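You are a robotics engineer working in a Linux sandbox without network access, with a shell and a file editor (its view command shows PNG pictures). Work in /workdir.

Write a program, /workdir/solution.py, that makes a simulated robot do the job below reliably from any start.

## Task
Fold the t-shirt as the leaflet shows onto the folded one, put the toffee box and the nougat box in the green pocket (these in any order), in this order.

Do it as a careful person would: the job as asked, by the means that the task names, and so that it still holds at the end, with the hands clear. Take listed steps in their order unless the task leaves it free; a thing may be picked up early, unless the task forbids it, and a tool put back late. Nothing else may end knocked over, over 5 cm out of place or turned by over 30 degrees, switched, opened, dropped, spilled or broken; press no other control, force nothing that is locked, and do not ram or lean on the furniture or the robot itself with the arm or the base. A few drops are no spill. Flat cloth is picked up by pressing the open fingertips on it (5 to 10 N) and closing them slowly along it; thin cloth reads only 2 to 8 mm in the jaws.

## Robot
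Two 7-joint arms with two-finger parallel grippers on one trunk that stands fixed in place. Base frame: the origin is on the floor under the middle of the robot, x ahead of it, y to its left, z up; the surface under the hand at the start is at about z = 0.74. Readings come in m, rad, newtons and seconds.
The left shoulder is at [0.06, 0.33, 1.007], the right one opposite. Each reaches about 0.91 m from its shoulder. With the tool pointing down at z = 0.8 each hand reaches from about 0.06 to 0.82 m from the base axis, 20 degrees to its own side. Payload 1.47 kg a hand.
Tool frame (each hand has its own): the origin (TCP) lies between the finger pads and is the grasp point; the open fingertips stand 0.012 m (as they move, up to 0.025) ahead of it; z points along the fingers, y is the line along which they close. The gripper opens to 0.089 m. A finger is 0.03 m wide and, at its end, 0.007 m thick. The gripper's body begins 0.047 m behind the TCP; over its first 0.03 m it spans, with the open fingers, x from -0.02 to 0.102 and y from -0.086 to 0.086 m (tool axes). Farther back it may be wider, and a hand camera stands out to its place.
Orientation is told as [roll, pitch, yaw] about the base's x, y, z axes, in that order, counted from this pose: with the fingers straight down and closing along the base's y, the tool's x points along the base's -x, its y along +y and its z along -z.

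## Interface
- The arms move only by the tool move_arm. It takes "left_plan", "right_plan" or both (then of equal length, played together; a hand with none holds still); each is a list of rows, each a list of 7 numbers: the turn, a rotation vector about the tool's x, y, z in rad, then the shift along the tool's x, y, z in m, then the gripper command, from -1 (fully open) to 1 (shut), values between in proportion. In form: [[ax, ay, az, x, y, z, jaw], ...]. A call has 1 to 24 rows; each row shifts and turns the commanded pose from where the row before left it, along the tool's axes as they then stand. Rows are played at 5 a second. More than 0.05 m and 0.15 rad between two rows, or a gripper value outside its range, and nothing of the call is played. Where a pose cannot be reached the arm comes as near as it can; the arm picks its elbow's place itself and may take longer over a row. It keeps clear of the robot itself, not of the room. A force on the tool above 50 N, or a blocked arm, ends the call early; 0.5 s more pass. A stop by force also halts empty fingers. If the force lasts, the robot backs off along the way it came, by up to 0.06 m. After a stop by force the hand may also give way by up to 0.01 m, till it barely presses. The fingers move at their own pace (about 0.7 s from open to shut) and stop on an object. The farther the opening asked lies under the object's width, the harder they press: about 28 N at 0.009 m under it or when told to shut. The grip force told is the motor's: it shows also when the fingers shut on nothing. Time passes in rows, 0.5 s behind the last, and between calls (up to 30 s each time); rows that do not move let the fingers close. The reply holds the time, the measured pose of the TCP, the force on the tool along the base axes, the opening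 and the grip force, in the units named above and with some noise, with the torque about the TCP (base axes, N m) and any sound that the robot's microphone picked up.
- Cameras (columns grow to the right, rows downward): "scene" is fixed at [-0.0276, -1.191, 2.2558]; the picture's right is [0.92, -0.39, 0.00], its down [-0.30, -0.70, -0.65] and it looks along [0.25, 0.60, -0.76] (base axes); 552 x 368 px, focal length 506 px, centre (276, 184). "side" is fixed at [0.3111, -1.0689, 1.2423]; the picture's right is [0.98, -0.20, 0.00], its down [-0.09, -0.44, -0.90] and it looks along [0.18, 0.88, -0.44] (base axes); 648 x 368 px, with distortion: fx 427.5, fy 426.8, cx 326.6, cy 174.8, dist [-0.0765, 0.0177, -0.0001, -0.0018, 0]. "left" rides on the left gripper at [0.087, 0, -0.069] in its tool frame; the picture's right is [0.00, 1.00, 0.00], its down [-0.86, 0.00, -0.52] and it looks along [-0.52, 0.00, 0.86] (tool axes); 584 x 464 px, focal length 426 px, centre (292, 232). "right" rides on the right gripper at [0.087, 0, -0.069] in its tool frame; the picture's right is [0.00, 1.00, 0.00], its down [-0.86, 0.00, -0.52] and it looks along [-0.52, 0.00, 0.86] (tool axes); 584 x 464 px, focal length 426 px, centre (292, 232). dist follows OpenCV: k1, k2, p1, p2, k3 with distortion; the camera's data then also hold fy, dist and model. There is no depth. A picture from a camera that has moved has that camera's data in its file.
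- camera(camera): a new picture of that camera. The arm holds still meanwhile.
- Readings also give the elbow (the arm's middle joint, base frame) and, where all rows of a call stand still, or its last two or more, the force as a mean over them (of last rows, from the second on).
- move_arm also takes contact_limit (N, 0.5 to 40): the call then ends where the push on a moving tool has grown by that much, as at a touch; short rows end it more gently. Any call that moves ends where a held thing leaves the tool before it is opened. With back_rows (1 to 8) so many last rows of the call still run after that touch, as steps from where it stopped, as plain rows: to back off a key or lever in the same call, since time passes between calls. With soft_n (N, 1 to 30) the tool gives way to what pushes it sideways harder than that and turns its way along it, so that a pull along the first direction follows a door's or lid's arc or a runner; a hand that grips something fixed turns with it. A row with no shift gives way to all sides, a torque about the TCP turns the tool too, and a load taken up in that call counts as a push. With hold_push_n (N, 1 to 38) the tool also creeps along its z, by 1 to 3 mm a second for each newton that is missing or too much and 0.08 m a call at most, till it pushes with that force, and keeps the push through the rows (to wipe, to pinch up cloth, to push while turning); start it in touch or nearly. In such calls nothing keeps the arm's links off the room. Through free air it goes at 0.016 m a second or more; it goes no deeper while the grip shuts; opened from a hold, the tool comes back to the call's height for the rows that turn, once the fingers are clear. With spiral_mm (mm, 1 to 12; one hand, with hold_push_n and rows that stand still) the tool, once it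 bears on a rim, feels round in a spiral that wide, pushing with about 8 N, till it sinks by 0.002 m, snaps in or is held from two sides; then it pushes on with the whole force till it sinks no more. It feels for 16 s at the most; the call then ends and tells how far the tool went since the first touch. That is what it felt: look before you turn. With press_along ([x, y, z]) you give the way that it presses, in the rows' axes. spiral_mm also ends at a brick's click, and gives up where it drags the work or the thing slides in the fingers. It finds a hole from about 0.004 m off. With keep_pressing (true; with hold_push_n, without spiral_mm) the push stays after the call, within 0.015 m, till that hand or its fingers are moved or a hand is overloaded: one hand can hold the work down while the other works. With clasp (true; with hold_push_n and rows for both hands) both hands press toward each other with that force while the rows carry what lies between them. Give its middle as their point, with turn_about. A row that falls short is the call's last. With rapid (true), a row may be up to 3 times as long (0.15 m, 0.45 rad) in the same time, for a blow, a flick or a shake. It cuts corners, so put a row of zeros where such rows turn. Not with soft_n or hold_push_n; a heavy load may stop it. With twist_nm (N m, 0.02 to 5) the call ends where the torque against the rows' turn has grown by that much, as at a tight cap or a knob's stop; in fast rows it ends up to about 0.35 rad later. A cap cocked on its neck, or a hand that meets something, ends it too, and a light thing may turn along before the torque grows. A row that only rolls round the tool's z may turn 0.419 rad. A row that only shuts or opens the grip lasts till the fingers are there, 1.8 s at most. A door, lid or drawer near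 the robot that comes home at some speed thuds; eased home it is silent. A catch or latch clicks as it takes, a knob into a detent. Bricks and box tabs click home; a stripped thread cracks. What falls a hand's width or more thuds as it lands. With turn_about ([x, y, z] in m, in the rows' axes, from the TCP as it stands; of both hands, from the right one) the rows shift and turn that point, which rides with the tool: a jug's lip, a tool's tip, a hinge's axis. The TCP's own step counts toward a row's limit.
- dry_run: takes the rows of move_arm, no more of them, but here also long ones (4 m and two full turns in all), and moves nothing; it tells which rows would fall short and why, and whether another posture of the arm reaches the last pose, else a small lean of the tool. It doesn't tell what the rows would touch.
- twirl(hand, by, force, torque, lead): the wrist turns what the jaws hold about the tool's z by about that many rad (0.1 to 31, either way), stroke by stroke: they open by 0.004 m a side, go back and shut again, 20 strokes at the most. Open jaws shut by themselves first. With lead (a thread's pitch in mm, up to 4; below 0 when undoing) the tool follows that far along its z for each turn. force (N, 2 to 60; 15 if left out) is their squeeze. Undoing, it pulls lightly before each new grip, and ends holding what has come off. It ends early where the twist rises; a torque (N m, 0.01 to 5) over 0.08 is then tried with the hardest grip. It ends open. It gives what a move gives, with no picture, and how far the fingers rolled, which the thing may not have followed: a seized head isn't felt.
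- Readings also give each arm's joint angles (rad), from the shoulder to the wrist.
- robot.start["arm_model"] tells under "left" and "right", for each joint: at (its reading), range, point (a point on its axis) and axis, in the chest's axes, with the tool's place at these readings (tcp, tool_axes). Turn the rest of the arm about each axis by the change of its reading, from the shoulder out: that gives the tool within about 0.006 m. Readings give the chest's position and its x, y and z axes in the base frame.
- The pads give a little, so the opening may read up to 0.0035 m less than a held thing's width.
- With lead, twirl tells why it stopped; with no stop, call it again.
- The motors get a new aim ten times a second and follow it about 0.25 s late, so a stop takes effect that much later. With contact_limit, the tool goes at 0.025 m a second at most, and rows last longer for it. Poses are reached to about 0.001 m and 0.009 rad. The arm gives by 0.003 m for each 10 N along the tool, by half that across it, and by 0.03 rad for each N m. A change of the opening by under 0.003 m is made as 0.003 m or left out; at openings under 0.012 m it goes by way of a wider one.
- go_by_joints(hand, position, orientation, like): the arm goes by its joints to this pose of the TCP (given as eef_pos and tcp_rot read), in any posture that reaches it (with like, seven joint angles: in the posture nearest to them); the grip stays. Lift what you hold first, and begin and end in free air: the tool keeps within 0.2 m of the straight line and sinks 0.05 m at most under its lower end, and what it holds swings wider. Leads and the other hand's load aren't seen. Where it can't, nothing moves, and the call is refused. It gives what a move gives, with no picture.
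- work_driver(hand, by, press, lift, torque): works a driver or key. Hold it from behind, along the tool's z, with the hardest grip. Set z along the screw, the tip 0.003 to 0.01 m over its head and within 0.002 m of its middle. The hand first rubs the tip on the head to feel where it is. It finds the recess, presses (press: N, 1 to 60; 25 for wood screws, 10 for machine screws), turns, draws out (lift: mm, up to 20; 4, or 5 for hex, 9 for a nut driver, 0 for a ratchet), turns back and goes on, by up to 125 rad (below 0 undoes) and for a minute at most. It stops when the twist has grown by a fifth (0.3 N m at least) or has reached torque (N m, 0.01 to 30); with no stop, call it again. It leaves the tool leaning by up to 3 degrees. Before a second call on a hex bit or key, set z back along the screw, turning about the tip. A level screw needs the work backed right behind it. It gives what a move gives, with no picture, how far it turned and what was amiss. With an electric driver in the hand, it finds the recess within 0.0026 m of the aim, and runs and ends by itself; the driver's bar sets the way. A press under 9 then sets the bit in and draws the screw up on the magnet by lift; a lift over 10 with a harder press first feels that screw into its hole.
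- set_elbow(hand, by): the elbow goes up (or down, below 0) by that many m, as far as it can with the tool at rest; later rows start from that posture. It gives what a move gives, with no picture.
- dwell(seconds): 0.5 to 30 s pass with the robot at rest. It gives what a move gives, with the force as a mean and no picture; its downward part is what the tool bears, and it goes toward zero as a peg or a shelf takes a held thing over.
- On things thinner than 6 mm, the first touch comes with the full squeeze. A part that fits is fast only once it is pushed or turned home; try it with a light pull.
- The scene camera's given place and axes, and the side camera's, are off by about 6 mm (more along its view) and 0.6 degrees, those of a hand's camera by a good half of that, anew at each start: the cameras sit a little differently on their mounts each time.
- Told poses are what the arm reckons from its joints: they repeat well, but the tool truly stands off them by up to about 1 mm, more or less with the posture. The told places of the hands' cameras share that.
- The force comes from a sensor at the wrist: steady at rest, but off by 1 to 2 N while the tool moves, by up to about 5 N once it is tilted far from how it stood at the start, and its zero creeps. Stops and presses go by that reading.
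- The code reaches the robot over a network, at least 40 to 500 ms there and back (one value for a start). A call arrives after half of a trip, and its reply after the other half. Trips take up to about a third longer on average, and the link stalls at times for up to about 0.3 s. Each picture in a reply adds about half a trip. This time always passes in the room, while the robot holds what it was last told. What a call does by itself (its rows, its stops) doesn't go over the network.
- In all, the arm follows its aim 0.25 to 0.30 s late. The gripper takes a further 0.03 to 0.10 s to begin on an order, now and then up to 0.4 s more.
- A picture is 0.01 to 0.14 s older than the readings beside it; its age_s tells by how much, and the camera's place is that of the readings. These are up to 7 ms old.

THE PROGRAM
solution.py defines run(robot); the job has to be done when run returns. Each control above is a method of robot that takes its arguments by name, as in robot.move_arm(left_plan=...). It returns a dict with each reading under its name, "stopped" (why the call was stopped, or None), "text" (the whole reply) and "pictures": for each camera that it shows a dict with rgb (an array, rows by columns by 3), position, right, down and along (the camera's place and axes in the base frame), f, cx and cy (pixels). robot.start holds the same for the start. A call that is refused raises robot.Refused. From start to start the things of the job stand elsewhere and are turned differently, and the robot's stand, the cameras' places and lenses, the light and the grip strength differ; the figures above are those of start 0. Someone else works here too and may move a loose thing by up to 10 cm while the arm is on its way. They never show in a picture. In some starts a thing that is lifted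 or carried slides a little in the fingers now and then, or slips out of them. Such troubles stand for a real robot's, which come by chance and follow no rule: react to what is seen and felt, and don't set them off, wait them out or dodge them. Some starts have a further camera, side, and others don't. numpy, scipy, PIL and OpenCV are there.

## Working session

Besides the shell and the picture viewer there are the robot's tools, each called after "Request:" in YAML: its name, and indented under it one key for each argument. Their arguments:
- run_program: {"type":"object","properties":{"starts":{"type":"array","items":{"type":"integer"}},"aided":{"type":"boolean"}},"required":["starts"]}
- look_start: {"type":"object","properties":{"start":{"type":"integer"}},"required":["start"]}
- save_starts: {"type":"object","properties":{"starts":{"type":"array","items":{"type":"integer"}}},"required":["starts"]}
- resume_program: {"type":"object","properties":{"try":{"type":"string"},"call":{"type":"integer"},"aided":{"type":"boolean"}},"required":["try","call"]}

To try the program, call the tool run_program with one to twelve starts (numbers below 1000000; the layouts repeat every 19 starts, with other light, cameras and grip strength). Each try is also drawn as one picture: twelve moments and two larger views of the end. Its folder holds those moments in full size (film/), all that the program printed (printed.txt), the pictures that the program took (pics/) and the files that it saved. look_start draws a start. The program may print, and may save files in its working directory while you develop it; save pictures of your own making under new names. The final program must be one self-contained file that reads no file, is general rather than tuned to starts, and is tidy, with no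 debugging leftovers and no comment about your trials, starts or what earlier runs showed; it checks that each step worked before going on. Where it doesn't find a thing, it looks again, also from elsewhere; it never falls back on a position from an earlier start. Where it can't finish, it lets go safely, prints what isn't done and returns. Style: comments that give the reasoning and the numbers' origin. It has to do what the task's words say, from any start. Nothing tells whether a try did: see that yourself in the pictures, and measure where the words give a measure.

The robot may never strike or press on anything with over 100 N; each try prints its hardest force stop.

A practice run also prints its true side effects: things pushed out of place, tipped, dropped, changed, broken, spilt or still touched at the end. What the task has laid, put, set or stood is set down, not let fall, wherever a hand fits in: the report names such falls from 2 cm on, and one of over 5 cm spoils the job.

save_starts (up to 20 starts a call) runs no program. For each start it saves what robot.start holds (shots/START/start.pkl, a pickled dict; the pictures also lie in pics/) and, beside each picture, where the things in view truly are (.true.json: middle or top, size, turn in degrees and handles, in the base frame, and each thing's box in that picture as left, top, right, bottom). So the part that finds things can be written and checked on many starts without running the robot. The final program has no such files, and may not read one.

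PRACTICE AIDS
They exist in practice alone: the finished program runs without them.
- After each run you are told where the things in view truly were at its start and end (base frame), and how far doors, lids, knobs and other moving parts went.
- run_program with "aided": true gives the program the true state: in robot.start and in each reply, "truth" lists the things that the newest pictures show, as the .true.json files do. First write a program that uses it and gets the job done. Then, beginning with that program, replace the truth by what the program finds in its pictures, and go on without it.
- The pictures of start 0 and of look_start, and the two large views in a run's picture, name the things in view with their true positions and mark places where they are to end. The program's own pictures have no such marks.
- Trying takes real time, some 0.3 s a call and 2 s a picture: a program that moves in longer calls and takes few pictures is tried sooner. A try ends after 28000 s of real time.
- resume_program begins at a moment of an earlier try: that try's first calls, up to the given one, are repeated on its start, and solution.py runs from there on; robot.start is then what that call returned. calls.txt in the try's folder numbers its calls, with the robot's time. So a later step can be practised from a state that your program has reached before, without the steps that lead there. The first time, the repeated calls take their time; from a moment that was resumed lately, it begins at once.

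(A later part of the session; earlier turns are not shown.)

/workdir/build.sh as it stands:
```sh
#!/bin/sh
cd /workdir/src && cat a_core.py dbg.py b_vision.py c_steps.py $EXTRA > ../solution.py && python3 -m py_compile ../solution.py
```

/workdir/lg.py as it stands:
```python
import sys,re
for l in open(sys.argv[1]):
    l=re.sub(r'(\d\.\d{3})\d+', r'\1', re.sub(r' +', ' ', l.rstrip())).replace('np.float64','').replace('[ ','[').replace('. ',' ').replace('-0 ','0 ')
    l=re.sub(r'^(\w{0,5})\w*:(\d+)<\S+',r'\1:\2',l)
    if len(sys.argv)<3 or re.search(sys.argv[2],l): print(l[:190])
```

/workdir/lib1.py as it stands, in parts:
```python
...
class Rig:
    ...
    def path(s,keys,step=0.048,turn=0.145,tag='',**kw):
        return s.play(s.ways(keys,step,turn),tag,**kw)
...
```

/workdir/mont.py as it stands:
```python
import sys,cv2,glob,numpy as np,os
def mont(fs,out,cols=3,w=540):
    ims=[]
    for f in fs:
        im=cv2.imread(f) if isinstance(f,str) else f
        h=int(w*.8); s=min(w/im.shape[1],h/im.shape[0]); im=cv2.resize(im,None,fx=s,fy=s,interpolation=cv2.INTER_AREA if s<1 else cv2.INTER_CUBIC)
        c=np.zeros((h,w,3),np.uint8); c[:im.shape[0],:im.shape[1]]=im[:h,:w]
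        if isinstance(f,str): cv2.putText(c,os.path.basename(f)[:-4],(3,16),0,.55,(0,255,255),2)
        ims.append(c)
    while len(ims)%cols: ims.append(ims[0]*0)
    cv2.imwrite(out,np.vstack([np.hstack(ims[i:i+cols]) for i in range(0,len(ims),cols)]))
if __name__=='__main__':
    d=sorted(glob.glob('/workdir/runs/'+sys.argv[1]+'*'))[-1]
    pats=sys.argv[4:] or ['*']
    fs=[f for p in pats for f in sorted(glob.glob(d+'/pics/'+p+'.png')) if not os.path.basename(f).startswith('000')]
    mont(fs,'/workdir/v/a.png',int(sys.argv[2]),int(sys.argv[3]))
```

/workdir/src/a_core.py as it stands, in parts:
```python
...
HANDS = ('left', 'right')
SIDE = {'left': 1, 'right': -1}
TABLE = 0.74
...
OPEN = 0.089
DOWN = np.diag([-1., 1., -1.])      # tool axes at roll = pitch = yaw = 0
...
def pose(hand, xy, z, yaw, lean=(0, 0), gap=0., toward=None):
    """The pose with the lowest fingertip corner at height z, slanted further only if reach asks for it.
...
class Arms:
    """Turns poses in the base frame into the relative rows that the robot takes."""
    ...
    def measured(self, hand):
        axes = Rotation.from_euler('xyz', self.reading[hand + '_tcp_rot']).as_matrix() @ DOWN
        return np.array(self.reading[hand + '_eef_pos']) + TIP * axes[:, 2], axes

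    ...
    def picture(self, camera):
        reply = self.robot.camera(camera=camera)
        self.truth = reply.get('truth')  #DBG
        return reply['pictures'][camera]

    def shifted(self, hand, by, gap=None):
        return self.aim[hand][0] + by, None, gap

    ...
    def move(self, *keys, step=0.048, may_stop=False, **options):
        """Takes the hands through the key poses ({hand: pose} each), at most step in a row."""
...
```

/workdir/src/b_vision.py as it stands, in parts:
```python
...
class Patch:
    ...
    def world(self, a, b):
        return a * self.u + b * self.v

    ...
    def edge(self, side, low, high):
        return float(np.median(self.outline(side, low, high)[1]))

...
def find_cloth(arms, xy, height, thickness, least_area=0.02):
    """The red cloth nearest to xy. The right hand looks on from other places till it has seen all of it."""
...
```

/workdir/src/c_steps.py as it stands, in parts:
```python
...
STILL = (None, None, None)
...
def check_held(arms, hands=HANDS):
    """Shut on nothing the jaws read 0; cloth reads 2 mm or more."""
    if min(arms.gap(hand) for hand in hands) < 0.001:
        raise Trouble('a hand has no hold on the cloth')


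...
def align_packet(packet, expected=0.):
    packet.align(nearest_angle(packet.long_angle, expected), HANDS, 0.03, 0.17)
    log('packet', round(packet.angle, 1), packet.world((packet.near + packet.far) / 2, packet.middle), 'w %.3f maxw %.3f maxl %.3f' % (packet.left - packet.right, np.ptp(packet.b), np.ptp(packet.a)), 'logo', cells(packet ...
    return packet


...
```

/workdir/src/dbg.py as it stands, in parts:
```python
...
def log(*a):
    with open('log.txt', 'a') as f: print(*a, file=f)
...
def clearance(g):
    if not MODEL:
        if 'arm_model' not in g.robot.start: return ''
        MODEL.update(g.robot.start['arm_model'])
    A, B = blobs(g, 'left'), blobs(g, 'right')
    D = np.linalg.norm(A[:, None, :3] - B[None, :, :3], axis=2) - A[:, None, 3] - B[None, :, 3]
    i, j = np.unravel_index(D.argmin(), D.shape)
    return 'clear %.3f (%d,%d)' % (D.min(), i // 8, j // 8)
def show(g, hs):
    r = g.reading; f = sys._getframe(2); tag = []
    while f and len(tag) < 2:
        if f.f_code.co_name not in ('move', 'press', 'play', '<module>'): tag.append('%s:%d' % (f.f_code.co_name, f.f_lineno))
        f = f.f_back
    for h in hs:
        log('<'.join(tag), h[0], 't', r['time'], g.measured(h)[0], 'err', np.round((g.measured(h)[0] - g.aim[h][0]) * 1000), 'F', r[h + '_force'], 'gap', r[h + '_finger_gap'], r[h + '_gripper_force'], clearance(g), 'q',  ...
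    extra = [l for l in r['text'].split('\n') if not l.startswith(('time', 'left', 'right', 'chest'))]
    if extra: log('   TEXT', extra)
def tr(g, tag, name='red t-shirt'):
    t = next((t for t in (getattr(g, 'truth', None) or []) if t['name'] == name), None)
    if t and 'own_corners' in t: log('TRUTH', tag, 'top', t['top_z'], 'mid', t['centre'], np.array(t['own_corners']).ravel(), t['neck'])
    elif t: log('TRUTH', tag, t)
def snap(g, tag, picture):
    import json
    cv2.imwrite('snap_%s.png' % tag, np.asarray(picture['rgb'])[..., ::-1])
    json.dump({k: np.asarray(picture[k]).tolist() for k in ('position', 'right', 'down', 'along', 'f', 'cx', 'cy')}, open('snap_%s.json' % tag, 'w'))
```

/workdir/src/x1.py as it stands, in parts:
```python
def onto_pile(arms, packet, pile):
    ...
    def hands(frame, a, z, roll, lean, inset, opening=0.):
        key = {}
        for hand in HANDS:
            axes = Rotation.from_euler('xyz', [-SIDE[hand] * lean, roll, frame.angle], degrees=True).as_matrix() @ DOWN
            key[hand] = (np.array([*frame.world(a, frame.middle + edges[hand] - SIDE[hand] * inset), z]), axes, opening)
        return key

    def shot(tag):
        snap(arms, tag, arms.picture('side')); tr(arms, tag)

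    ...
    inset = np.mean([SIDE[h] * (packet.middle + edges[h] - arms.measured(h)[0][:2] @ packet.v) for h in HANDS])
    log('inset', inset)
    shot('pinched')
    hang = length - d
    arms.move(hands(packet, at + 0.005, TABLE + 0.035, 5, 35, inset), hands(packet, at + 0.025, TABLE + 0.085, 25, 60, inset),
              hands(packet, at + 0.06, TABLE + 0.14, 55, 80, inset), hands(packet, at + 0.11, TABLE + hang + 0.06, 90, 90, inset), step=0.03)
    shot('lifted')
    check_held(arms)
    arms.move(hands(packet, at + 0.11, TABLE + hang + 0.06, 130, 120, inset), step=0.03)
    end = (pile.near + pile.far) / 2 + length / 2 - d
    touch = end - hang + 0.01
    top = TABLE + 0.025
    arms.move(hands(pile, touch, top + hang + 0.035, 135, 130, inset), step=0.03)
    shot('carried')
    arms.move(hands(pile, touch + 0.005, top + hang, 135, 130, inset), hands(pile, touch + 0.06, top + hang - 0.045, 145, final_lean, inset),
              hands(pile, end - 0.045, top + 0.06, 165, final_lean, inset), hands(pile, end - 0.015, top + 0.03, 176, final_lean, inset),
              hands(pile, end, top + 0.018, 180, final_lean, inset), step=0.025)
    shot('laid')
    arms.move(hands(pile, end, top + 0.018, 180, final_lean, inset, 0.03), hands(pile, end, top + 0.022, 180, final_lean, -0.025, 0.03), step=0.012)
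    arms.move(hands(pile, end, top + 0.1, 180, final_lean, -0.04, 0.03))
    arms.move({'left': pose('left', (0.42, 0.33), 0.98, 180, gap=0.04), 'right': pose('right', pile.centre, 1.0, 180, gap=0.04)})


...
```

View /workdir/v/a.png

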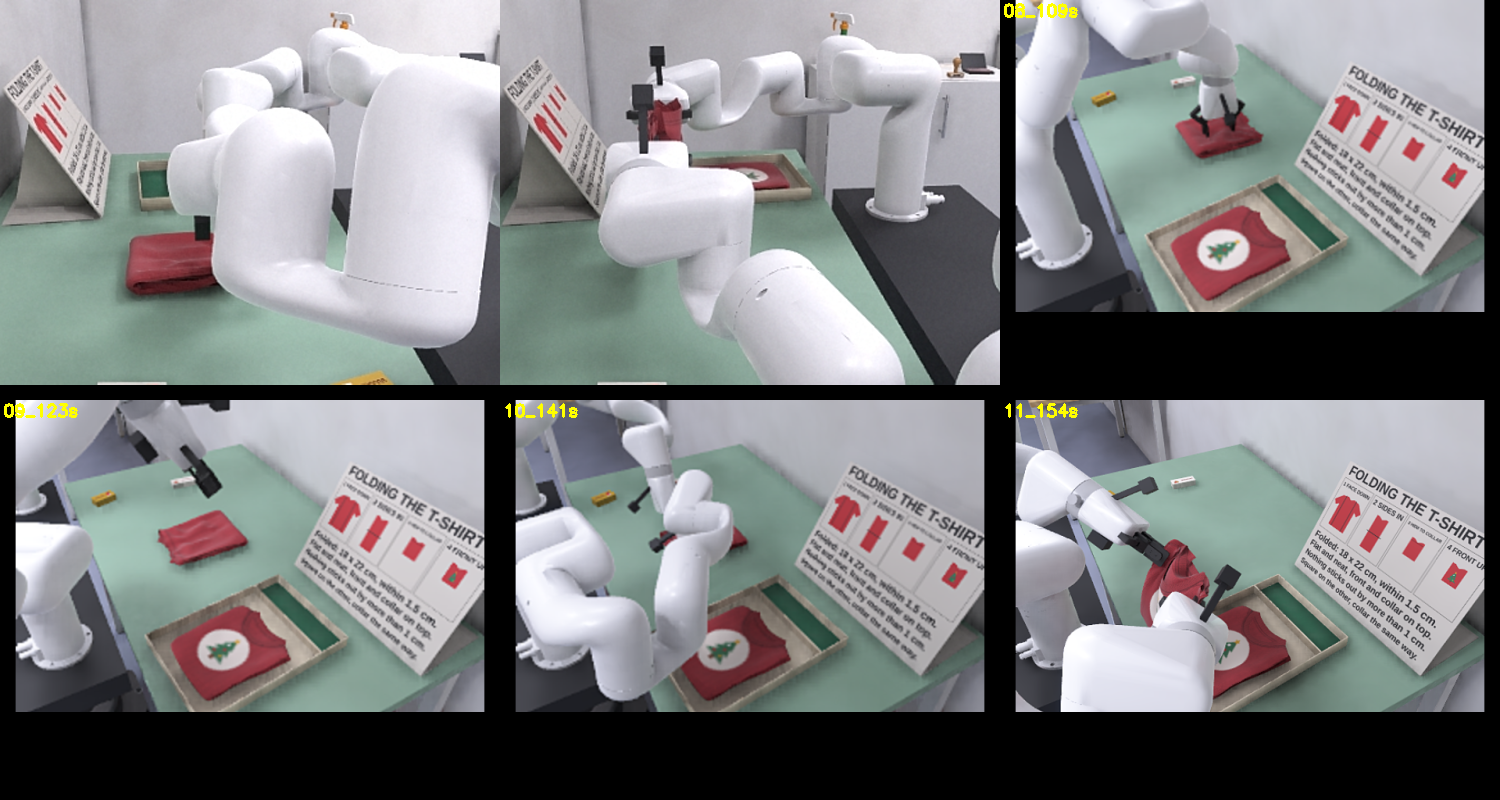

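```bash
cd /workdir && python3 - <<'EOF'
p='src/x1.py'; s=open(p).read()
s=s.replace("arms.move(hands(packet, at + 0.11, TABLE + hang + 0.06, 130, 120, inset), step=0.03)","arms.move(hands(packet, at + 0.09, TABLE + hang + 0.06, 130, 115, inset), hands(packet, at + 0.06, TABLE + hang + 0.06, 170, 130, inset), step=0.03)")
s=s.replace("top + hang + 0.035, 135, 130","top + hang + 0.035, 170, 130").replace("top + hang, 135, 130","top + hang, 170, 130").replace("0.045, 145, final","0.045, 170, final").replace("0.06, 165, final","0.06, 173, final")
s=s.replace("snap(arms, tag, arms.picture('side')); tr(arms, tag)","snap(arms, tag, arms.picture('side' if tag == 'carried' else 'right')); tr(arms, tag)")
open(p,'w').write(s)
p='src/dbg.py'; s=open(p).read()
s=s.replace("clearance(g), 'q'","clearance(g), 'ez', round(r[h + '_elbow'][2], 2), 'q'")
open(p,'w').write(s)
EOF
EXTRA=x1.py ./build.sh
```

```text
(no output)
```

Request:
resume_program:
  try: "014_start5"
  call: 49
  aided: true

```text
start 5: the program ran to its end; ended at 166 s after 24 calls; force stops 0; side effects: none; picture: runs/016_start5/film.png
truly, at the start (base frame, m): red t-shirt middle [0.451, -0.08, 0.742], its own corners (two of the hem, then the upper outer ends) [[0.22, 0.087, 0.742], [0.22, -0.246, 0.742], [0.566, -0.332, 0.743], [0.566, 0.173, 0.743]], the middle of its top edge [0.654, -0.08, 0.742], 100% lying open; toffee box middle [0.287, 0.231, 0.751], turned -164.0 degrees; green pocket top [0.553, -0.501, 0.744], turned -85.0 degrees; nougat box middle [0.554, 0.21, 0.75], turned -5.0 degrees; folded red t-shirt middle [0.374, -0.517, 0.754], turned -85.0 degrees; gift tray middle [0.412, -0.514, 0.754], turned -85.0 degrees
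truly, at the end (base frame, m): red t-shirt middle [0.359, -0.52, 0.78], its own corners (two of the hem, then the upper outer ends) [[0.467, -0.501, 0.772], [0.471, -0.534, 0.777], [0.356, -0.455, 0.789], [0.382, -0.582, 0.785]], the middle of its top edge [0.455, -0.521, 0.771], 25% lying open; toffee box middle [0.287, 0.231, 0.751], turned -164.0 degrees; green pocket top [0.553, -0.501, 0.744], turned -85.0 degrees; nougat box middle [0.554, 0.21, 0.75], turned -5.0 degrees; folded red t-shirt middle [0.374, -0.517, 0.754], turned -85.0 degrees; gift tray middle [0.412, -0.514, 0.754], turned -85.0 degrees
```

```bash
cd /workdir; python3 lg.py runs/016_start5/log.txt | tail -n +13 | sed 's/F \[[^]]*\]//; s/err \[[^]]*\]//' ; python3 -c "
import mont,glob,cv2,os
d='runs/016_start5/'
fs=[d+'snap_%s.png'%t for t in ('turned','pinched','lifted','carried','laid','final') if os.path.exists(d+'snap_%s.png'%t)]
mont.mont(fs,'v/a.png',3,500)"
```

```text
onto_:878 l t 140.2 [0.416 -0.048 0.748]   gap 0.04 1.9 clear 0.059 (6,6) ez 1.09 q [-0.6 1.2 1.3 2.2 -1.4 0.8 -1.6]
onto_:878 r t 140.2 [0.413 -0.201 0.748]   gap 0.040 0.8 clear 0.059 (6,6) ez 0.99 q [-1.5 1.6 1.5 2.5 -1.5 1.3 -2.1]
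onto_:880 l t 142.2 [0.416 -0.064 0.747]   gap 0.008 12.3 clear 0.030 (6,6) ez 1.09 q [-0.5 1.2 1.3 2.1 -1.4 0.8 -1.6]
onto_:880 r t 142.2 [0.414 -0.186 0.747]   gap 0.007 13.8 clear 0.030 (6,6) ez 0.99 q [-1.4 1.6 1.5 2.5 -1.5 1.2 -2.1]
inset 0.027
TRUTH pinched top 0.776 mid [0.487, -0.119, 0.751] [0.376 -0.108 0.744 0.372 -0.153 0.745 0.471 -0.054 0.753 0.465 -0.188 0.745] [0.379, -0.119, 0.742]
onto_:887 l t 146.0 [0.526 -0.065 0.968]   gap 0.008 11.0 clear 0.121 (6,6) ez 0.97 q [-0.9 1.7 1.5 2.2 -0.2 0.3 -1.5]
onto_:887 r t 146.0 [0.524 -0.186 0.967]   gap 0.004 27.7 clear 0.121 (6,6) ez 1.0 q [-1.5 1.6 1.5 2.2 0 0.9 -1.6]
TRUTH lifted top 1.012 mid [0.518, -0.119, 0.894] [0.521 -0.114 1.007 0.498 -0.157 0.988 0.528 -0.058 0.908 0.519 -0.18 0.911] [0.505, -0.129, 0.999]
onto_:891 l t 149.1 [0.476 -0.063 0.967]   gap 0.008 11.2 clear 0.110 (6,6) ez 1.28 q [-0.9 0.4 1.6 2.3 0.7 0.3 -0.2]
onto_:891 r t 149.1 [0.474 -0.185 0.967]   gap 0.004 27.7 clear 0.110 (6,6) ez 1.25 q [-1.9 0.7 1.9 2.5 0.4 0.8 -0.2]
onto_:895 l t 152.9 [0.265 -0.471 0.97 ]   gap 0.007 11.2 clear 0.071 (3,0) ez 1.19 q [1.4 0.7 -0.1 1.4 0.3 0.2 1.1]
onto_:895 r t 152.9 [0.275 -0.591 0.969]   gap 0.004 27.5 clear 0.071 (3,0) ez 1.18 q [-2.3 0.9 1.5 1.8 -0.2 1.8 -0.7]
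TRUTH carried top 1.002 mid [0.236, -0.529, 0.919] [0.314 -0.514 0.961 0.316 -0.55 0.968 0.223 -0.466 0.939 0.227 -0.59 0.949] [0.301, -0.536, 0.963]
onto_:897 l t 156.8 [0.42 -0.456 0.782]   gap 0.007 10.7 clear 0.106 (6,6) ez 1.04 q [1 1.3 0.2 0.8 0.4 0.3 0.8]
onto_:897 r t 156.8 [0.432 -0.576 0.783]   gap 0.004 27.7 clear 0.106 (6,6) ez 1.11 q [-1.7 1.1 1.1 1.7 -0.4 1.5 -0.5]
TRUTH laid top 0.811 mid [0.359, -0.52, 0.781] [0.467 -0.499 0.771 0.471 -0.535 0.776 0.356 -0.456 0.788 0.381 -0.58 0.785] [0.456, -0.521, 0.773]
onto_:901 l t 159.0 [0.415 -0.403 0.786]   gap 0.029 0.1 clear 0.199 (3,0) ez 1.11 q [0.9 1.1 0.4 1.3 0.4 0.1 0.6]
onto_:901 r t 159.0 [0.437 -0.629 0.788]   gap 0.03 0.1 clear 0.199 (3,0) ez 1.1 q [-1.6 1.2 1.1 1.4 -0.4 1.6 -0.6]
onto_:902 l t 160.1 [0.414 -0.388 0.864]   gap 0.029 0.0 clear 0.208 (3,0) ez 1.16 q [0.8 0.8 0.3 1.4 0.4 0.2 0.7]
onto_:902 r t 160.1 [0.439 -0.643 0.867]   gap 0.03 0.1 clear 0.208 (3,0) ez 1.12 q [-1.6 1.1 1.1 1.3 -0.3 1.8 -0.6]
onto_:903 l t 164.7 [0.419 0.33 0.977]   gap 0.039 0.1 clear 0.550 (0,0) ez 1.3 q [0.1 -0.4 0 2.3 0 1.2 0 ]
onto_:903 r t 164.7 [0.368 -0.52 1 ]   gap 0.04 0.0 clear 0.550 (0,0) ez 1.26 q [-2.6 0.7 2.3 2.2 -0.5 1.4 -0.1]
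look_:366 r t 166.1 [0.318 -0.52 1.092]   gap 0.088 0.0 clear 0.550 (0,0) ez 1.13 q [-2.7 1.3 2.5 2.4 -0.6 1.4 0 ]
packet 4.8 [0.366 -0.522] w 0.172 maxw 0.179 maxl 0.209 logo [0.338 -0.523]
TRUTH final top 0.81 mid [0.359, -0.52, 0.78] [0.467 -0.501 0.772 0.471 -0.534 0.777 0.356 -0.455 0.789 0.382 -0.582 0.785] [0.455, -0.521, 0.771]
```

View /workdir/v/a.png

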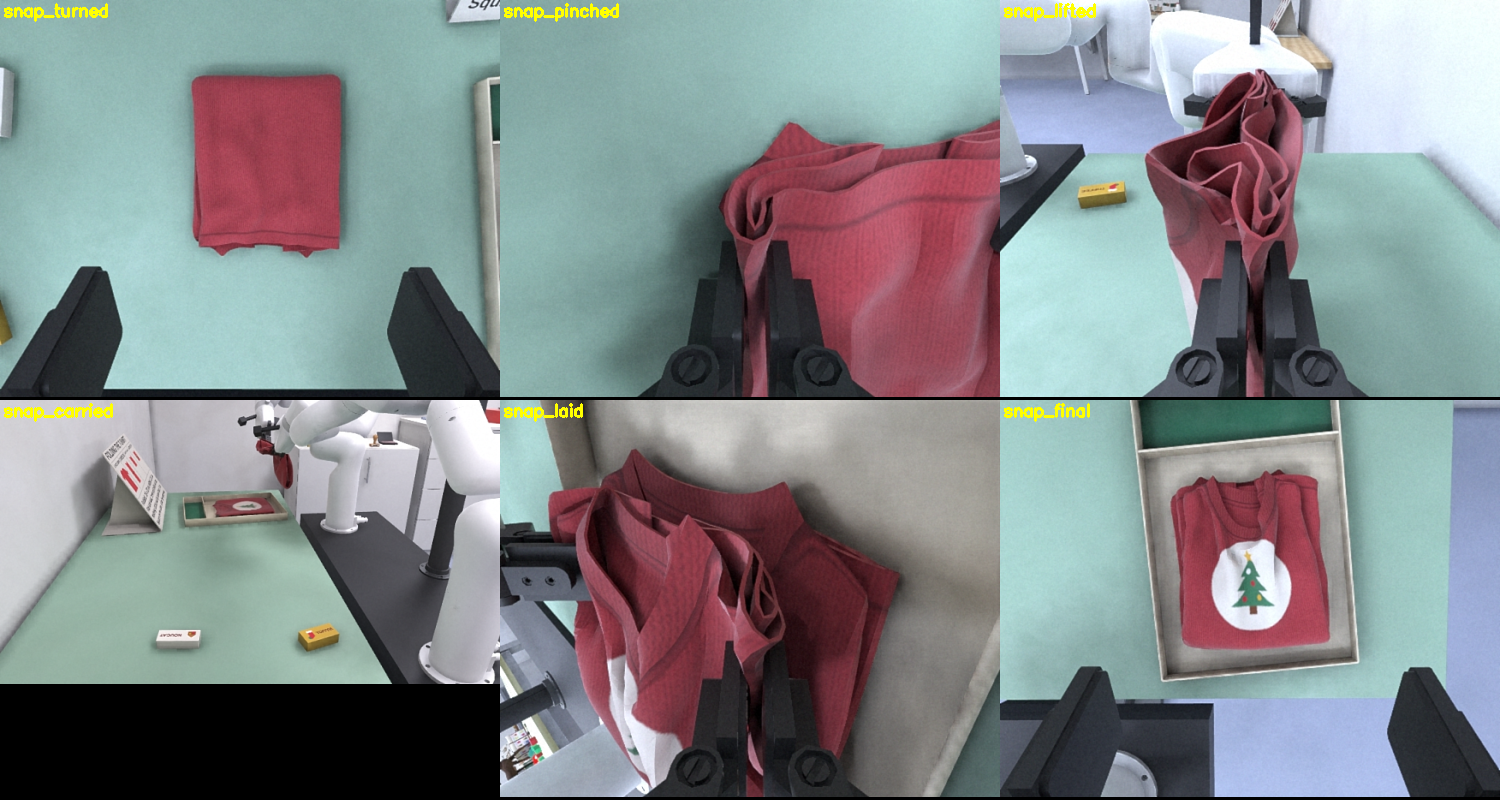

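```bash
cd /workdir && cat > src/x1.py <<'EOF'


def onto_pile(arms, packet, pile):
    gap, bite, d, stack, final_lean = V['fin']
    length = packet.far - packet.near
    at = packet.near + d
    edges = {hand: packet.edge(hand, at - 0.015, at + 0.015) - packet.middle for hand in HANDS}

    def hands(frame, a, z, roll, lean, inset, opening=0.):
        key = {}
        for hand in HANDS:
            axes = Rotation.from_euler('xyz', [-SIDE[hand] * lean, roll, frame.angle], degrees=True).as_matrix() @ DOWN
            key[hand] = (np.array([*frame.world(a, frame.middle + edges[hand] - SIDE[hand] * inset), z]), axes, opening)
        return key

    def shot(tag):
        snap(arms, tag, arms.picture('side' if tag == 'carried' else 'right')); tr(arms, tag)

    def pinching(z, opening, command=None):
        lean = np.degrees(np.arcsin(stack / (opening + 0.004)))
        return hands(packet, at, z, 0, lean, bite - opening / 2, opening if command is None else command)

    low = TABLE + 0.007
    arms.move(*({hand: pose(hand, packet.world(at, packet.middle + SIDE[hand] * 0.2), 0.95, yaw, gap=gap)
                 for hand, yaw in zip(HANDS, yaws)} for yaws in ((100, 240), (50, 300), (0, 360))),
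              pinching(low + 0.08, gap))
    arms.move(*(pinching(low + up, gap) for up in (0.035, 0.012, 0)))
    still = {hand: STILL for hand in HANDS}
    arms.move(still, still, still, hold_push_n=7)
    z = np.mean([arms.aim[hand][0][2] for hand in HANDS])
    openings = np.linspace(gap, 0.014, int(np.ceil((gap - 0.014) / 0.005)) + 1)[1:]
    arms.move(*(pinching(z, opening) for opening in openings), pinching(z, 0.011, 0.), hold_push_n=7)
    check_held(arms)
    inset = np.mean([SIDE[h] * (packet.middle + edges[h] - arms.measured(h)[0][:2] @ packet.v) for h in HANDS]) - V['pull']
    log('inset', inset)
    shot('pinched')
    hang = length - d
    arms.move(hands(packet, at + 0.005, TABLE + 0.035, 5, 35, inset), hands(packet, at + 0.025, TABLE + 0.085, 25, 60, inset),
              hands(packet, at + 0.06, TABLE + 0.14, 55, 80, inset), hands(packet, at + 0.11, TABLE + hang + 0.06, 90, 90, inset), step=0.03)
    shot('lifted')
    check_held(arms)
    arms.move(hands(packet, at + 0.09, TABLE + hang + 0.06, 130, 105, inset), hands(packet, at + 0.06, TABLE + hang + 0.06, 170, final_lean, inset), step=0.03)
    end = (pile.near + pile.far) / 2 + length / 2 - d + 0.012
    touch = end - hang + 0.01
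    top = TABLE + 0.025
    arms.move(hands(pile, touch, top + hang + 0.035, 170, final_lean, inset), step=0.03)
    arms.move(hands(pile, touch + 0.005, top + hang, 170, final_lean, inset), hands(pile, touch + 0.06, top + hang - 0.045, 170, final_lean, inset),
              hands(pile, end - 0.045, top + 0.06, 173, final_lean, inset), hands(pile, end - 0.015, top + 0.03, 176, final_lean, inset),
              hands(pile, end, top + 0.018, 180, final_lean, inset), step=0.025)
    shot('laid')
    arms.move(hands(pile, end, top + 0.018, 180, final_lean, inset, 0.012), hands(pile, end, top + 0.018, 180, final_lean, -0.025, 0.012), step=0.008)
    arms.move(hands(pile, end, top + 0.1, 180, final_lean, -0.04, 0.012))
    arms.move({'left': arms.shifted('left', [0, 0.15, 0.05])})
    top_ = align_packet(find_cloth(arms, pile.centre, 0.4, 0.04)); tr(arms, 'released'); snap(arms, 'released', top_.picture)
    # smoothing
    arms.move(hands(pile, end, top + 0.12, 180, 135, 0.04, 0.), hands(pile, end, top + 0.06, 180, 135, 0.05, 0.))
    arms.move(hands(pile, end, top + 0.02, 180, 135, 0.05, 0.), step=0.012)
    arms.move(still, still, still, still, hold_push_n=2)
    arms.move({hand: arms.shifted(hand, SIDE[hand] * np.append(pile.v, 0) * 0.04) for hand in HANDS}, step=0.008, hold_push_n=2)
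    arms.move({hand: arms.shifted(hand, [0, 0, 0.08]) for hand in HANDS}, may_stop=True)
    arms.move({'left': arms.shifted('left', [0, 0.15, 0.05])})


def run(robot):
    global V
    V = dict(fin=(0.04, 0.03, 0.05, 0.005, 125), pull=0.002)
    arms = Arms(robot)
    try:
        pile = align_packet(find_cloth(arms, (0.37, -0.52), 0.5, 0.02))
        packet = align_packet(find_cloth(arms, (0.48, -0.1), 0.46, 0.013)); snap(arms, 'turned', packet.picture); tr(arms, 'turned')
        onto_pile(arms, packet, pile)
        top = align_packet(find_cloth(arms, pile.centre, 0.4, 0.04)); tr(arms, 'final'); snap(arms, 'final', top.picture)
        snap(arms, 'slant', (arms.move({'right': pose('right', pile.centre + [0, -0.17], 0.86, 90, (0, 25), OPEN)}), arms.picture('right'))[1])
    except (Trouble, robot.Refused) as trouble:
        print(str(trouble)[:80]); log('TROUBLE', trouble)
EOF
cat > res.sh <<'EOF'
#!/bin/sh
d=$(ls -d runs/$1_start* | head -1)
python3 lg.py $d/log.txt "${2:-TRUTH (rel|fin)|^packet|inset|TROUBLE|MISHAP}" | sed 's/err \[[^]]*\]//; s/ q \[.*//'
python3 -c "
import mont,glob,cv2,os
d='$d/'
fs=[d+'snap_%s.png'%t for t in '${3:-pinched lifted laid released final slant}'.split() if os.path.exists(d+'snap_%s.png'%t)]
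mont.mont(fs,'v/a.png',3,440)"
EOF
chmod +x res.sh; EXTRA=x1.py ./build.sh
```

```text
(no output)
```

Request:
resume_program:
  try: "014_start5"
  call: 49
  aided: true

```text
start 5: the program ran to its end; ended at 170 s after 25 calls; force stops 0; side effects: none; picture: runs/017_start5/film.png
truly, at the start (base frame, m): red t-shirt middle [0.451, -0.08, 0.742], its own corners (two of the hem, then the upper outer ends) [[0.22, 0.087, 0.742], [0.22, -0.246, 0.742], [0.566, -0.332, 0.743], [0.566, 0.173, 0.743]], the middle of its top edge [0.654, -0.08, 0.742], 100% lying open; toffee box middle [0.287, 0.231, 0.751], turned -164.0 degrees; green pocket top [0.553, -0.501, 0.744], turned -85.0 degrees; nougat box middle [0.554, 0.21, 0.75], turned -5.0 degrees; folded red t-shirt middle [0.374, -0.517, 0.754], turned -85.0 degrees; gift tray middle [0.412, -0.514, 0.754], turned -85.0 degrees
truly, at the end (base frame, m): red t-shirt middle [0.382, -0.457, 0.779], its own corners (two of the hem, then the upper outer ends) [[0.492, -0.409, 0.761], [0.478, -0.505, 0.786], [0.38, -0.4, 0.776], [0.366, -0.469, 0.805]], the middle of its top edge [0.421, -0.388, 0.802], 25% lying open; toffee box middle [0.287, 0.231, 0.751], turned -164.0 degrees; green pocket top [0.553, -0.501, 0.744], turned -85.0 degrees; nougat box middle [0.554, 0.21, 0.75], turned -5.0 degrees; gift tray middle [0.412, -0.514, 0.754], turned -85.0 degrees; folded red t-shirt middle [0.374, -0.517, 0.754], turned -85.0 degrees; folding leaflet middle [0.762, -0.542, 0.873], turned -86.0 degrees
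a hand fell short of its aim
```

```bash
cd /workdir && ./res.sh 017 'onto.* r |TRUTH (rel|fin)|^packet|inset|TROUBLE'
```

```text
packet 5.6 [0.369 -0.52 ] w 0.174 maxw 0.178 maxl 0.217 logo [0.353 -0.521]
packet -0.4 [0.474 -0.124] w 0.175 maxw 0.179 maxl 0.219 logo None
onto_:877 r t 134.2 [0.413 -0.322 0.95 ]  F [0.2, 0.2, 0.0] gap 0.04 0.0 clear 0.252 (6,6) ez 1.1
onto_:877 r t 136.0 [0.413 -0.202 0.827]  F [0.1, 0.1, -0.1] gap 0.04 0.1 clear 0.023 (6,6) ez 1.05
onto_:880 r t 137.1 [0.412 -0.202 0.748]  F [0.3, 0.0, 1.2] gap 0.040 0.5 clear 0.023 (6,6) ez 1.02
onto_:882 r t 138.3 [0.413 -0.201 0.745]  F [-0.3, -0.6, 4.5] gap 0.040 0.0 clear 0.022 (6,6) ez 1.02
onto_:885 r t 140.3 [0.413 -0.188 0.746]  F [0.1, -1.6, 8.0] gap 0.006 7.9 clear 0.033 (6,6) ez 0.98
inset 0.022
onto_:891 r t 144.4 [0.523 -0.188 0.969]  F [0.0, 0.7, -0.4] gap 0.004 3.1 clear 0.128 (6,6) ez 0.99
onto_:895 r t 147.5 [0.474 -0.188 0.968]  F [0.2, 1.4, 0.0] gap 0.004 3.6 clear 0.121 (6,6) ez 1.23
onto_:899 r t 152.1 [0.287 -0.593 0.97 ]  F [0.0, 1.5, -0.2] gap 0.004 3.3 clear 0.065 (4,0) ez 1.16
onto_:900 r t 155.0 [0.446 -0.58 0.782]  F [0.1, 1.6, -0.2] gap 0.004 3.1 clear 0.123 (6,6) ez 1.07
onto_:904 r t 157.9 [0.451 -0.625 0.784]  F [0.2, 0.2, 0.1] gap 0.011 0.1 clear 0.202 (3,0) ez 1.05
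onto_:905 r t 159.0 [0.453 -0.64 0.866]  F [0.2, 0.1, 0.2] gap 0.011 0.1 clear 0.211 (3,0) ez 1.07
packet 13.8 [0.378 -0.493] w 0.211 maxw 0.239 maxl 0.246 logo None
TRUTH released top 0.821 mid [0.382, -0.457, 0.779] [0.492 -0.409 0.761 0.478 -0.505 0.786 0.38 -0.4 0.776 0.366 -0.469 0.805] [0.421, -0.388, 0.802]
onto_:909 r t 166.9 [0.444 -0.551 0.825]  F [0.1, 0.1, 0.2] gap 0.0 21.1 clear 0.068 (6,6) ez 1.11
onto_:909 r t 167.9 [0.444 -0.551 0.825]  F [0.0, 0.2, 0.2] gap 0.0 20.8 clear 0.066 (6,6) ez 1.11
onto_:910 r t 168.9 [0.445 -0.551 0.809]  F [0.2, -0.1, 0.0] gap 0.0 20.8 clear 0.067 (6,6) ez 1.11
onto_:910 r t 169.7 [0.444 -0.551 0.803]  F [0.3, 0.0, 0.1] gap 0.0 21.0 clear 0.067 (6,6) ez 1.1
TROUBLE a hand fell short of its aim
```

View /workdir/v/a.png

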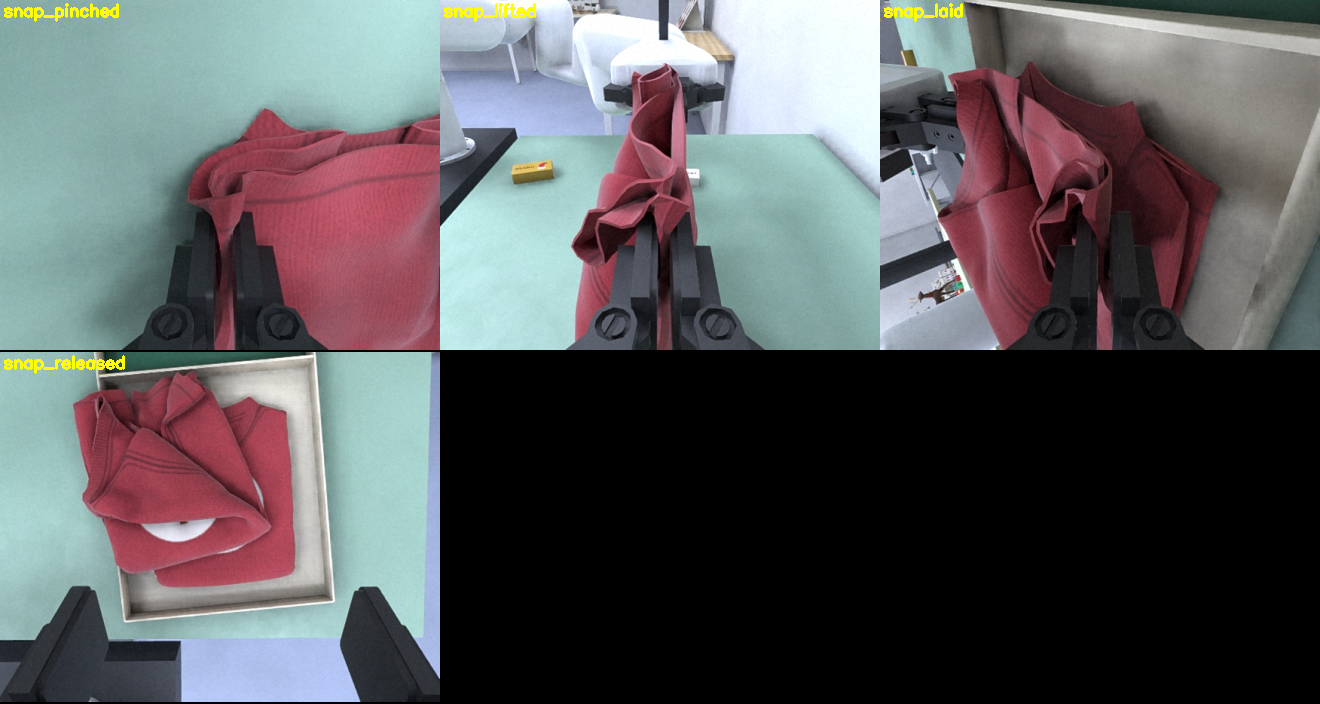

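```bash
cd /workdir && python3 - <<'EOF'
p='src/x1.py'; s=open(p).read()
s=s.replace("lean = np.degrees(np.arcsin(stack / (opening + 0.004)))","lean = stack")
s=s.replace("low = TABLE + 0.007","low = TABLE + 0.004 + gap / 2 * np.sin(np.radians(stack))")
s=s.replace("""    arms.move(hands(pile, end, top + 0.018, 180, final_lean, inset, 0.012), hands(pile, end, top + 0.018, 180, final_lean, -0.025, 0.012), step=0.008)
    arms.move(hands(pile, end, top + 0.1, 180, final_lean, -0.04, 0.012))""","""    arms.move(hands(pile, end, top + 0.018, 180, final_lean, inset, 0.03), hands(pile, end, top + 0.018, 180, final_lean, inset, 0.03), hands(pile, end, top + 0.022, 180, final_lean, -0.025, 0.03), step=0.012)
    arms.move(hands(pile, end, top + 0.1, 180, final_lean, -0.04, 0.03))""")
s=s.replace("""    arms.move(hands(pile, end, top + 0.12, 180, 135, 0.04, 0.), hands(pile, end, top + 0.06, 180, 135, 0.05, 0.))
    arms.move(hands(pile, end, top + 0.02, 180, 135, 0.05, 0.), step=0.012)
    arms.move(still, still, still, still, hold_push_n=2)
    arms.move({hand: arms.shifted(hand, SIDE[hand] * np.append(pile.v, 0) * 0.04) for hand in HANDS}, step=0.008, hold_push_n=2)
""","""    arms.move(hands(pile, end, top + 0.12, 180, 140, 0.0, 0.), hands(pile, end, top + 0.06, 180, 140, 0.03, 0.))
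    arms.move(hands(pile, end, top + 0.016, 180, 140, 0.033, 0.), step=0.012)
    shot('touch')
    arms.move(still, still, still, still, hold_push_n=2)
    arms.move({hand: arms.shifted(hand, SIDE[hand] * np.append(pile.v, 0) * 0.03) for hand in HANDS}, step=0.006, hold_push_n=2)
""")
s=s.replace("fin=(0.04, 0.03, 0.05, 0.005, 125), pull=0.002","fin=(0.044, 0.033, 0.05, 18, 130), pull=0.003")
open(p,'w').write(s)
EOF
EXTRA=x1.py ./build.sh
```

```text
(no output)
```

Request:
resume_program:
  try: "014_start5"
  call: 49
  aided: true

```text
start 5: the program ran to its end; ended at 171 s after 30 calls; force stops 0; side effects: none; picture: runs/018_start5/film.png
truly, at the start (base frame, m): red t-shirt middle [0.451, -0.08, 0.742], its own corners (two of the hem, then the upper outer ends) [[0.22, 0.087, 0.742], [0.22, -0.246, 0.742], [0.566, -0.332, 0.743], [0.566, 0.173, 0.743]], the middle of its top edge [0.654, -0.08, 0.742], 100% lying open; toffee box middle [0.287, 0.231, 0.751], turned -164.0 degrees; green pocket top [0.553, -0.501, 0.744], turned -85.0 degrees; nougat box middle [0.554, 0.21, 0.75], turned -5.0 degrees; folded red t-shirt middle [0.374, -0.517, 0.754], turned -85.0 degrees; gift tray middle [0.412, -0.514, 0.754], turned -85.0 degrees
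truly, at the end (base frame, m): red t-shirt middle [0.37, -0.511, 0.777], its own corners (two of the hem, then the upper outer ends) [[0.481, -0.484, 0.772], [0.484, -0.52, 0.775], [0.371, -0.444, 0.775], [0.395, -0.576, 0.779]], the middle of its top edge [0.462, -0.503, 0.776], 26% lying open; toffee box middle [0.287, 0.231, 0.751], turned -164.0 degrees; green pocket top [0.553, -0.497, 0.744], turned -85.0 degrees; nougat box middle [0.554, 0.21, 0.75], turned -5.0 degrees; gift tray middle [0.412, -0.511, 0.754], turned -85.0 degrees; folded red t-shirt middle [0.374, -0.514, 0.754], turned -85.0 degrees; folding leaflet middle [0.762, -0.542, 0.873], turned -86.0 degrees
a hand fell short of its aim
```

```bash
cd /workdir && ./res.sh 018 'onto_:(88[2-9]|89|91[0-4]).* [lr] |TRUTH (rel|fin)|^packet|inset|TROUBLE'
```

```text
packet 5.6 [0.368 -0.522] w 0.174 maxw 0.178 maxl 0.217 logo [0.353 -0.522]
packet -0.4 [0.475 -0.123] w 0.175 maxw 0.180 maxl 0.218 logo None
onto_:882 l t 135.9 [0.417 -0.048 0.747]  F [-1.6, 3.9, 8.9] gap 0.044 1.6 clear 0.052 (6,6) ez 1.1
onto_:882 r t 135.9 [0.415 -0.2 0.747]  F [-1.5, -3.5, 8.7] gap 0.044 0.9 clear 0.052 (6,6) ez 0.97
onto_:885 l t 138.1 [0.418 -0.064 0.747]  F [-0.2, 1.6, 8.0] gap 0.007 27.0 clear 0.022 (6,6) ez 1.09
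onto_:885 r t 138.1 [0.415 -0.184 0.747]  F [0.1, -1.9, 7.5] gap 0.007 11.0 clear 0.022 (6,6) ez 0.97
inset 0.025
onto_:891 l t 142.2 [0.528 -0.061 0.968]  F [-0.8, -0.1, 0.0] gap 0.007 25.2 clear 0.126 (6,6) ez 0.97
onto_:891 r t 142.2 [0.525 -0.186 0.967]  F [-0.1, 0.5, -0.6] gap 0.004 27.9 clear 0.126 (6,6) ez 0.99
onto_:895 l t 145.3 [0.477 -0.06 0.968]  F [-0.2, -2.0, -0.5] gap 0.007 24.7 clear 0.114 (6,6) ez 1.27
onto_:895 r t 145.3 [0.475 -0.185 0.967]  F [0.2, 2.2, -0.2] gap 0.004 28.1 clear 0.114 (6,6) ez 1.24
onto_:899 l t 149.2 [0.278 -0.469 0.971]  F [0.0, -1.5, 0.0] gap 0.007 25.1 clear 0.081 (3,0) ez 1.19
onto_:899 r t 149.2 [0.286 -0.593 0.97 ]  F [0.3, 1.9, -0.1] gap 0.004 28.1 clear 0.081 (3,0) ez 1.18
packet 4.5 [0.375 -0.515] w 0.171 maxw 0.180 maxl 0.218 logo [0.354 -0.515]
TRUTH released top 0.811 mid [0.37, -0.512, 0.777] [0.481 -0.486 0.771 0.484 -0.52 0.775 0.371 -0.445 0.775 0.395 -0.576 0.78 ] [0.453, -0.508, 0.774]
onto_:910 l t 163.9 [0.433 -0.457 0.795]  F [-0.2, 0.2, 0.3] gap 0.0 21.8 clear 0.085 (6,6) ez 0.99
onto_:910 r t 163.9 [0.445 -0.571 0.781]  F [0.2, 0.0, 0.5] gap 0.0 22.9 clear 0.085 (6,6) ez 1.1
onto_:910 l t 164.9 [0.432 -0.457 0.788]  F [-0.1, -0.1, 0.4] gap 0.0 22.1 clear 0.085 (6,6) ez 0.98
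onto_:910 r t 164.9 [0.445 -0.571 0.781]  F [0.0, 0.1, 0.4] gap 0.0 22.4 clear 0.085 (6,6) ez 1.1
onto_:912 l t 166.1 [0.432 -0.457 0.787]  F [-0.1, 0.0, 0.2] gap 0.0 22.0 clear 0.083 (6,6) ez 0.98
onto_:912 r t 166.1 [0.444 -0.57 0.779]  F [0.1, -0.1, 0.5] gap 0.0 22.6 clear 0.083 (6,6) ez 1.1
onto_:913 l t 167.9 [0.431 -0.433 0.783]  F [0.0, 0.2, 0.6] gap 0.0 22.8 clear 0.134 (6,6) ez 0.91
onto_:913 r t 167.9 [0.447 -0.597 0.776]  F [-0.1, 0.0, 0.0] gap 0.0 22.7 clear 0.134 (6,6) ez 1.1
onto_:914 l t 169.4 [0.431 -0.433 0.862]  F [-0.5, 0.0, 0.0] gap 0.0 22.1 clear 0.131 (6,6) ez 0.94
onto_:914 r t 169.4 [0.447 -0.596 0.856]  F [0.2, 0.0, 0.1] gap 0.0 22.0 clear 0.131 (6,6) ez 1.13
TROUBLE a hand fell short of its aim
```

View /workdir/v/a.png

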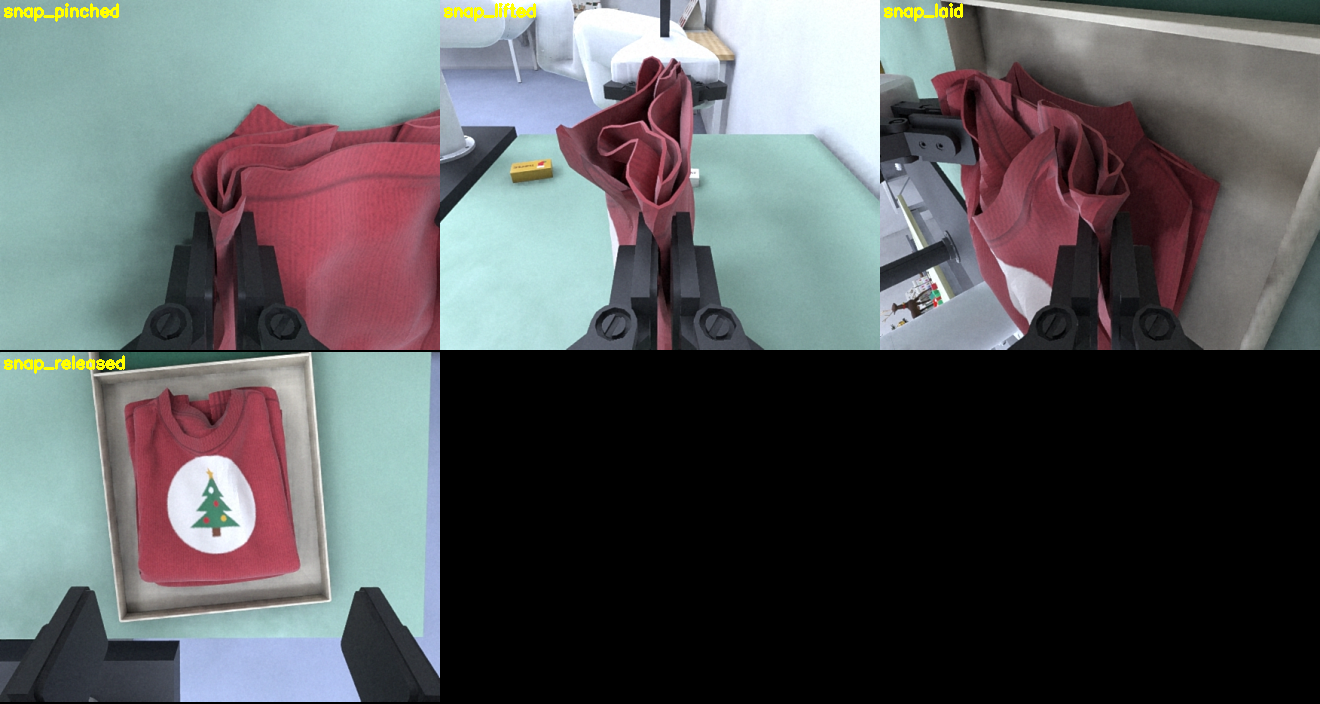

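```bash
cd /workdir && python3 lg.py runs/018_start5/log.txt 'onto_:(90[0-9]|915)' | sed 's/gap.*clear//' ; python3 -c "
import cv2
im=cv2.imread('runs/018_start5/film.png'); print(im.shape)
cv2.imwrite('v/a.png', im[-int(im.shape[0]*0.42):])"
```

```text
onto_:900 l t 152.2 [0.432 -0.452 0.782] err [0 0 -1.] F [-0.6, -2.2, 0.6]  0.116 (6,6) ez 1.04 q [0.9 1.3 0.4 0.9 0.3 0.2 0.7]
onto_:900 r t 152.2 [0.445 -0.579 0.783] err [0 -1 -0.] F [-0.2, 2.7, -0.3]  0.116 (6,6) ez 1.09 q [-1.6 1.2 1.1 1.5 -0.4 1.6 -0.5]
onto_:904 l t 154.8 [0.427 -0.401 0.786] err [0 1 -1.] F [0.5, -0.1, 0.0]  0.211 (3,0) ez 1.09 q [0.7 1.1 0.6 1.3 0.3 0 0.6]
onto_:904 r t 154.8 [0.45 -0.629 0.787] err [0 -2 0.] F [0.2, -0.1, 0.1]  0.211 (3,0) ez 1.07 q [-1.5 1.3 1.1 1.2 -0.4 1.7 -0.6]
onto_:905 l t 156.0 [0.426 -0.385 0.863] err [0 1 -2.] F [-0.2, 0.1, 0.7]  0.221 (3,0) ez 1.15 q [0.7 0.9 0.5 1.5 0.3 0.1 0.6]
onto_:905 r t 156.0 [0.452 -0.644 0.866] err [1 -1 1.] F [0.2, 0.3, 0.1]  0.221 (3,0) ez 1.09 q [-1.5 1.2 1.1 1.1 -0.3 1.9 -0.6]
onto_:906 l t 157.5 [0.425 -0.236 0.912] err [-1 0 -1.] F [-0.4, -0.2, 0.2]  0.288 (5,0) ez 1.23 q [0 0.6 1 2 0.5 0 0.4]
onto_:909 l t 162.5 [0.431 -0.457 0.822] err [-2 0 -3.] F [-0.6, 0.0, -0.9]  0.087 (6,6) ez 1.02 q [1 1.4 0.2 0.5 0.1 0.6 1 ]
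onto_:909 r t 162.5 [0.445 -0.574 0.825] err [1 -1 -0.] F [0.3, 0.2, 0.1]  0.087 (6,6) ez 1.12 q [-1.7 1.1 1.3 1.7 -0.5 1.5 -0.4]
onto_:915 l t 170.2 [0.432 -0.433 0.862] err [1 -151 -50.] F [-0.3, 0.0, 0.3]  0.131 (6,6) ez 0.94 q [1.1 1.6 0.2 -0.1 0.1 1 1.1]
onto_:915 l t 171.0 [0.432 -0.433 0.863] err [1 -151 -50.] F [-0.4, 0.0, 0.3]  0.131 (6,6) ez 0.94 q [1.1 1.6 0.2 -0.1 0.1 1 1.1]
(1000, 1280, 3)
```

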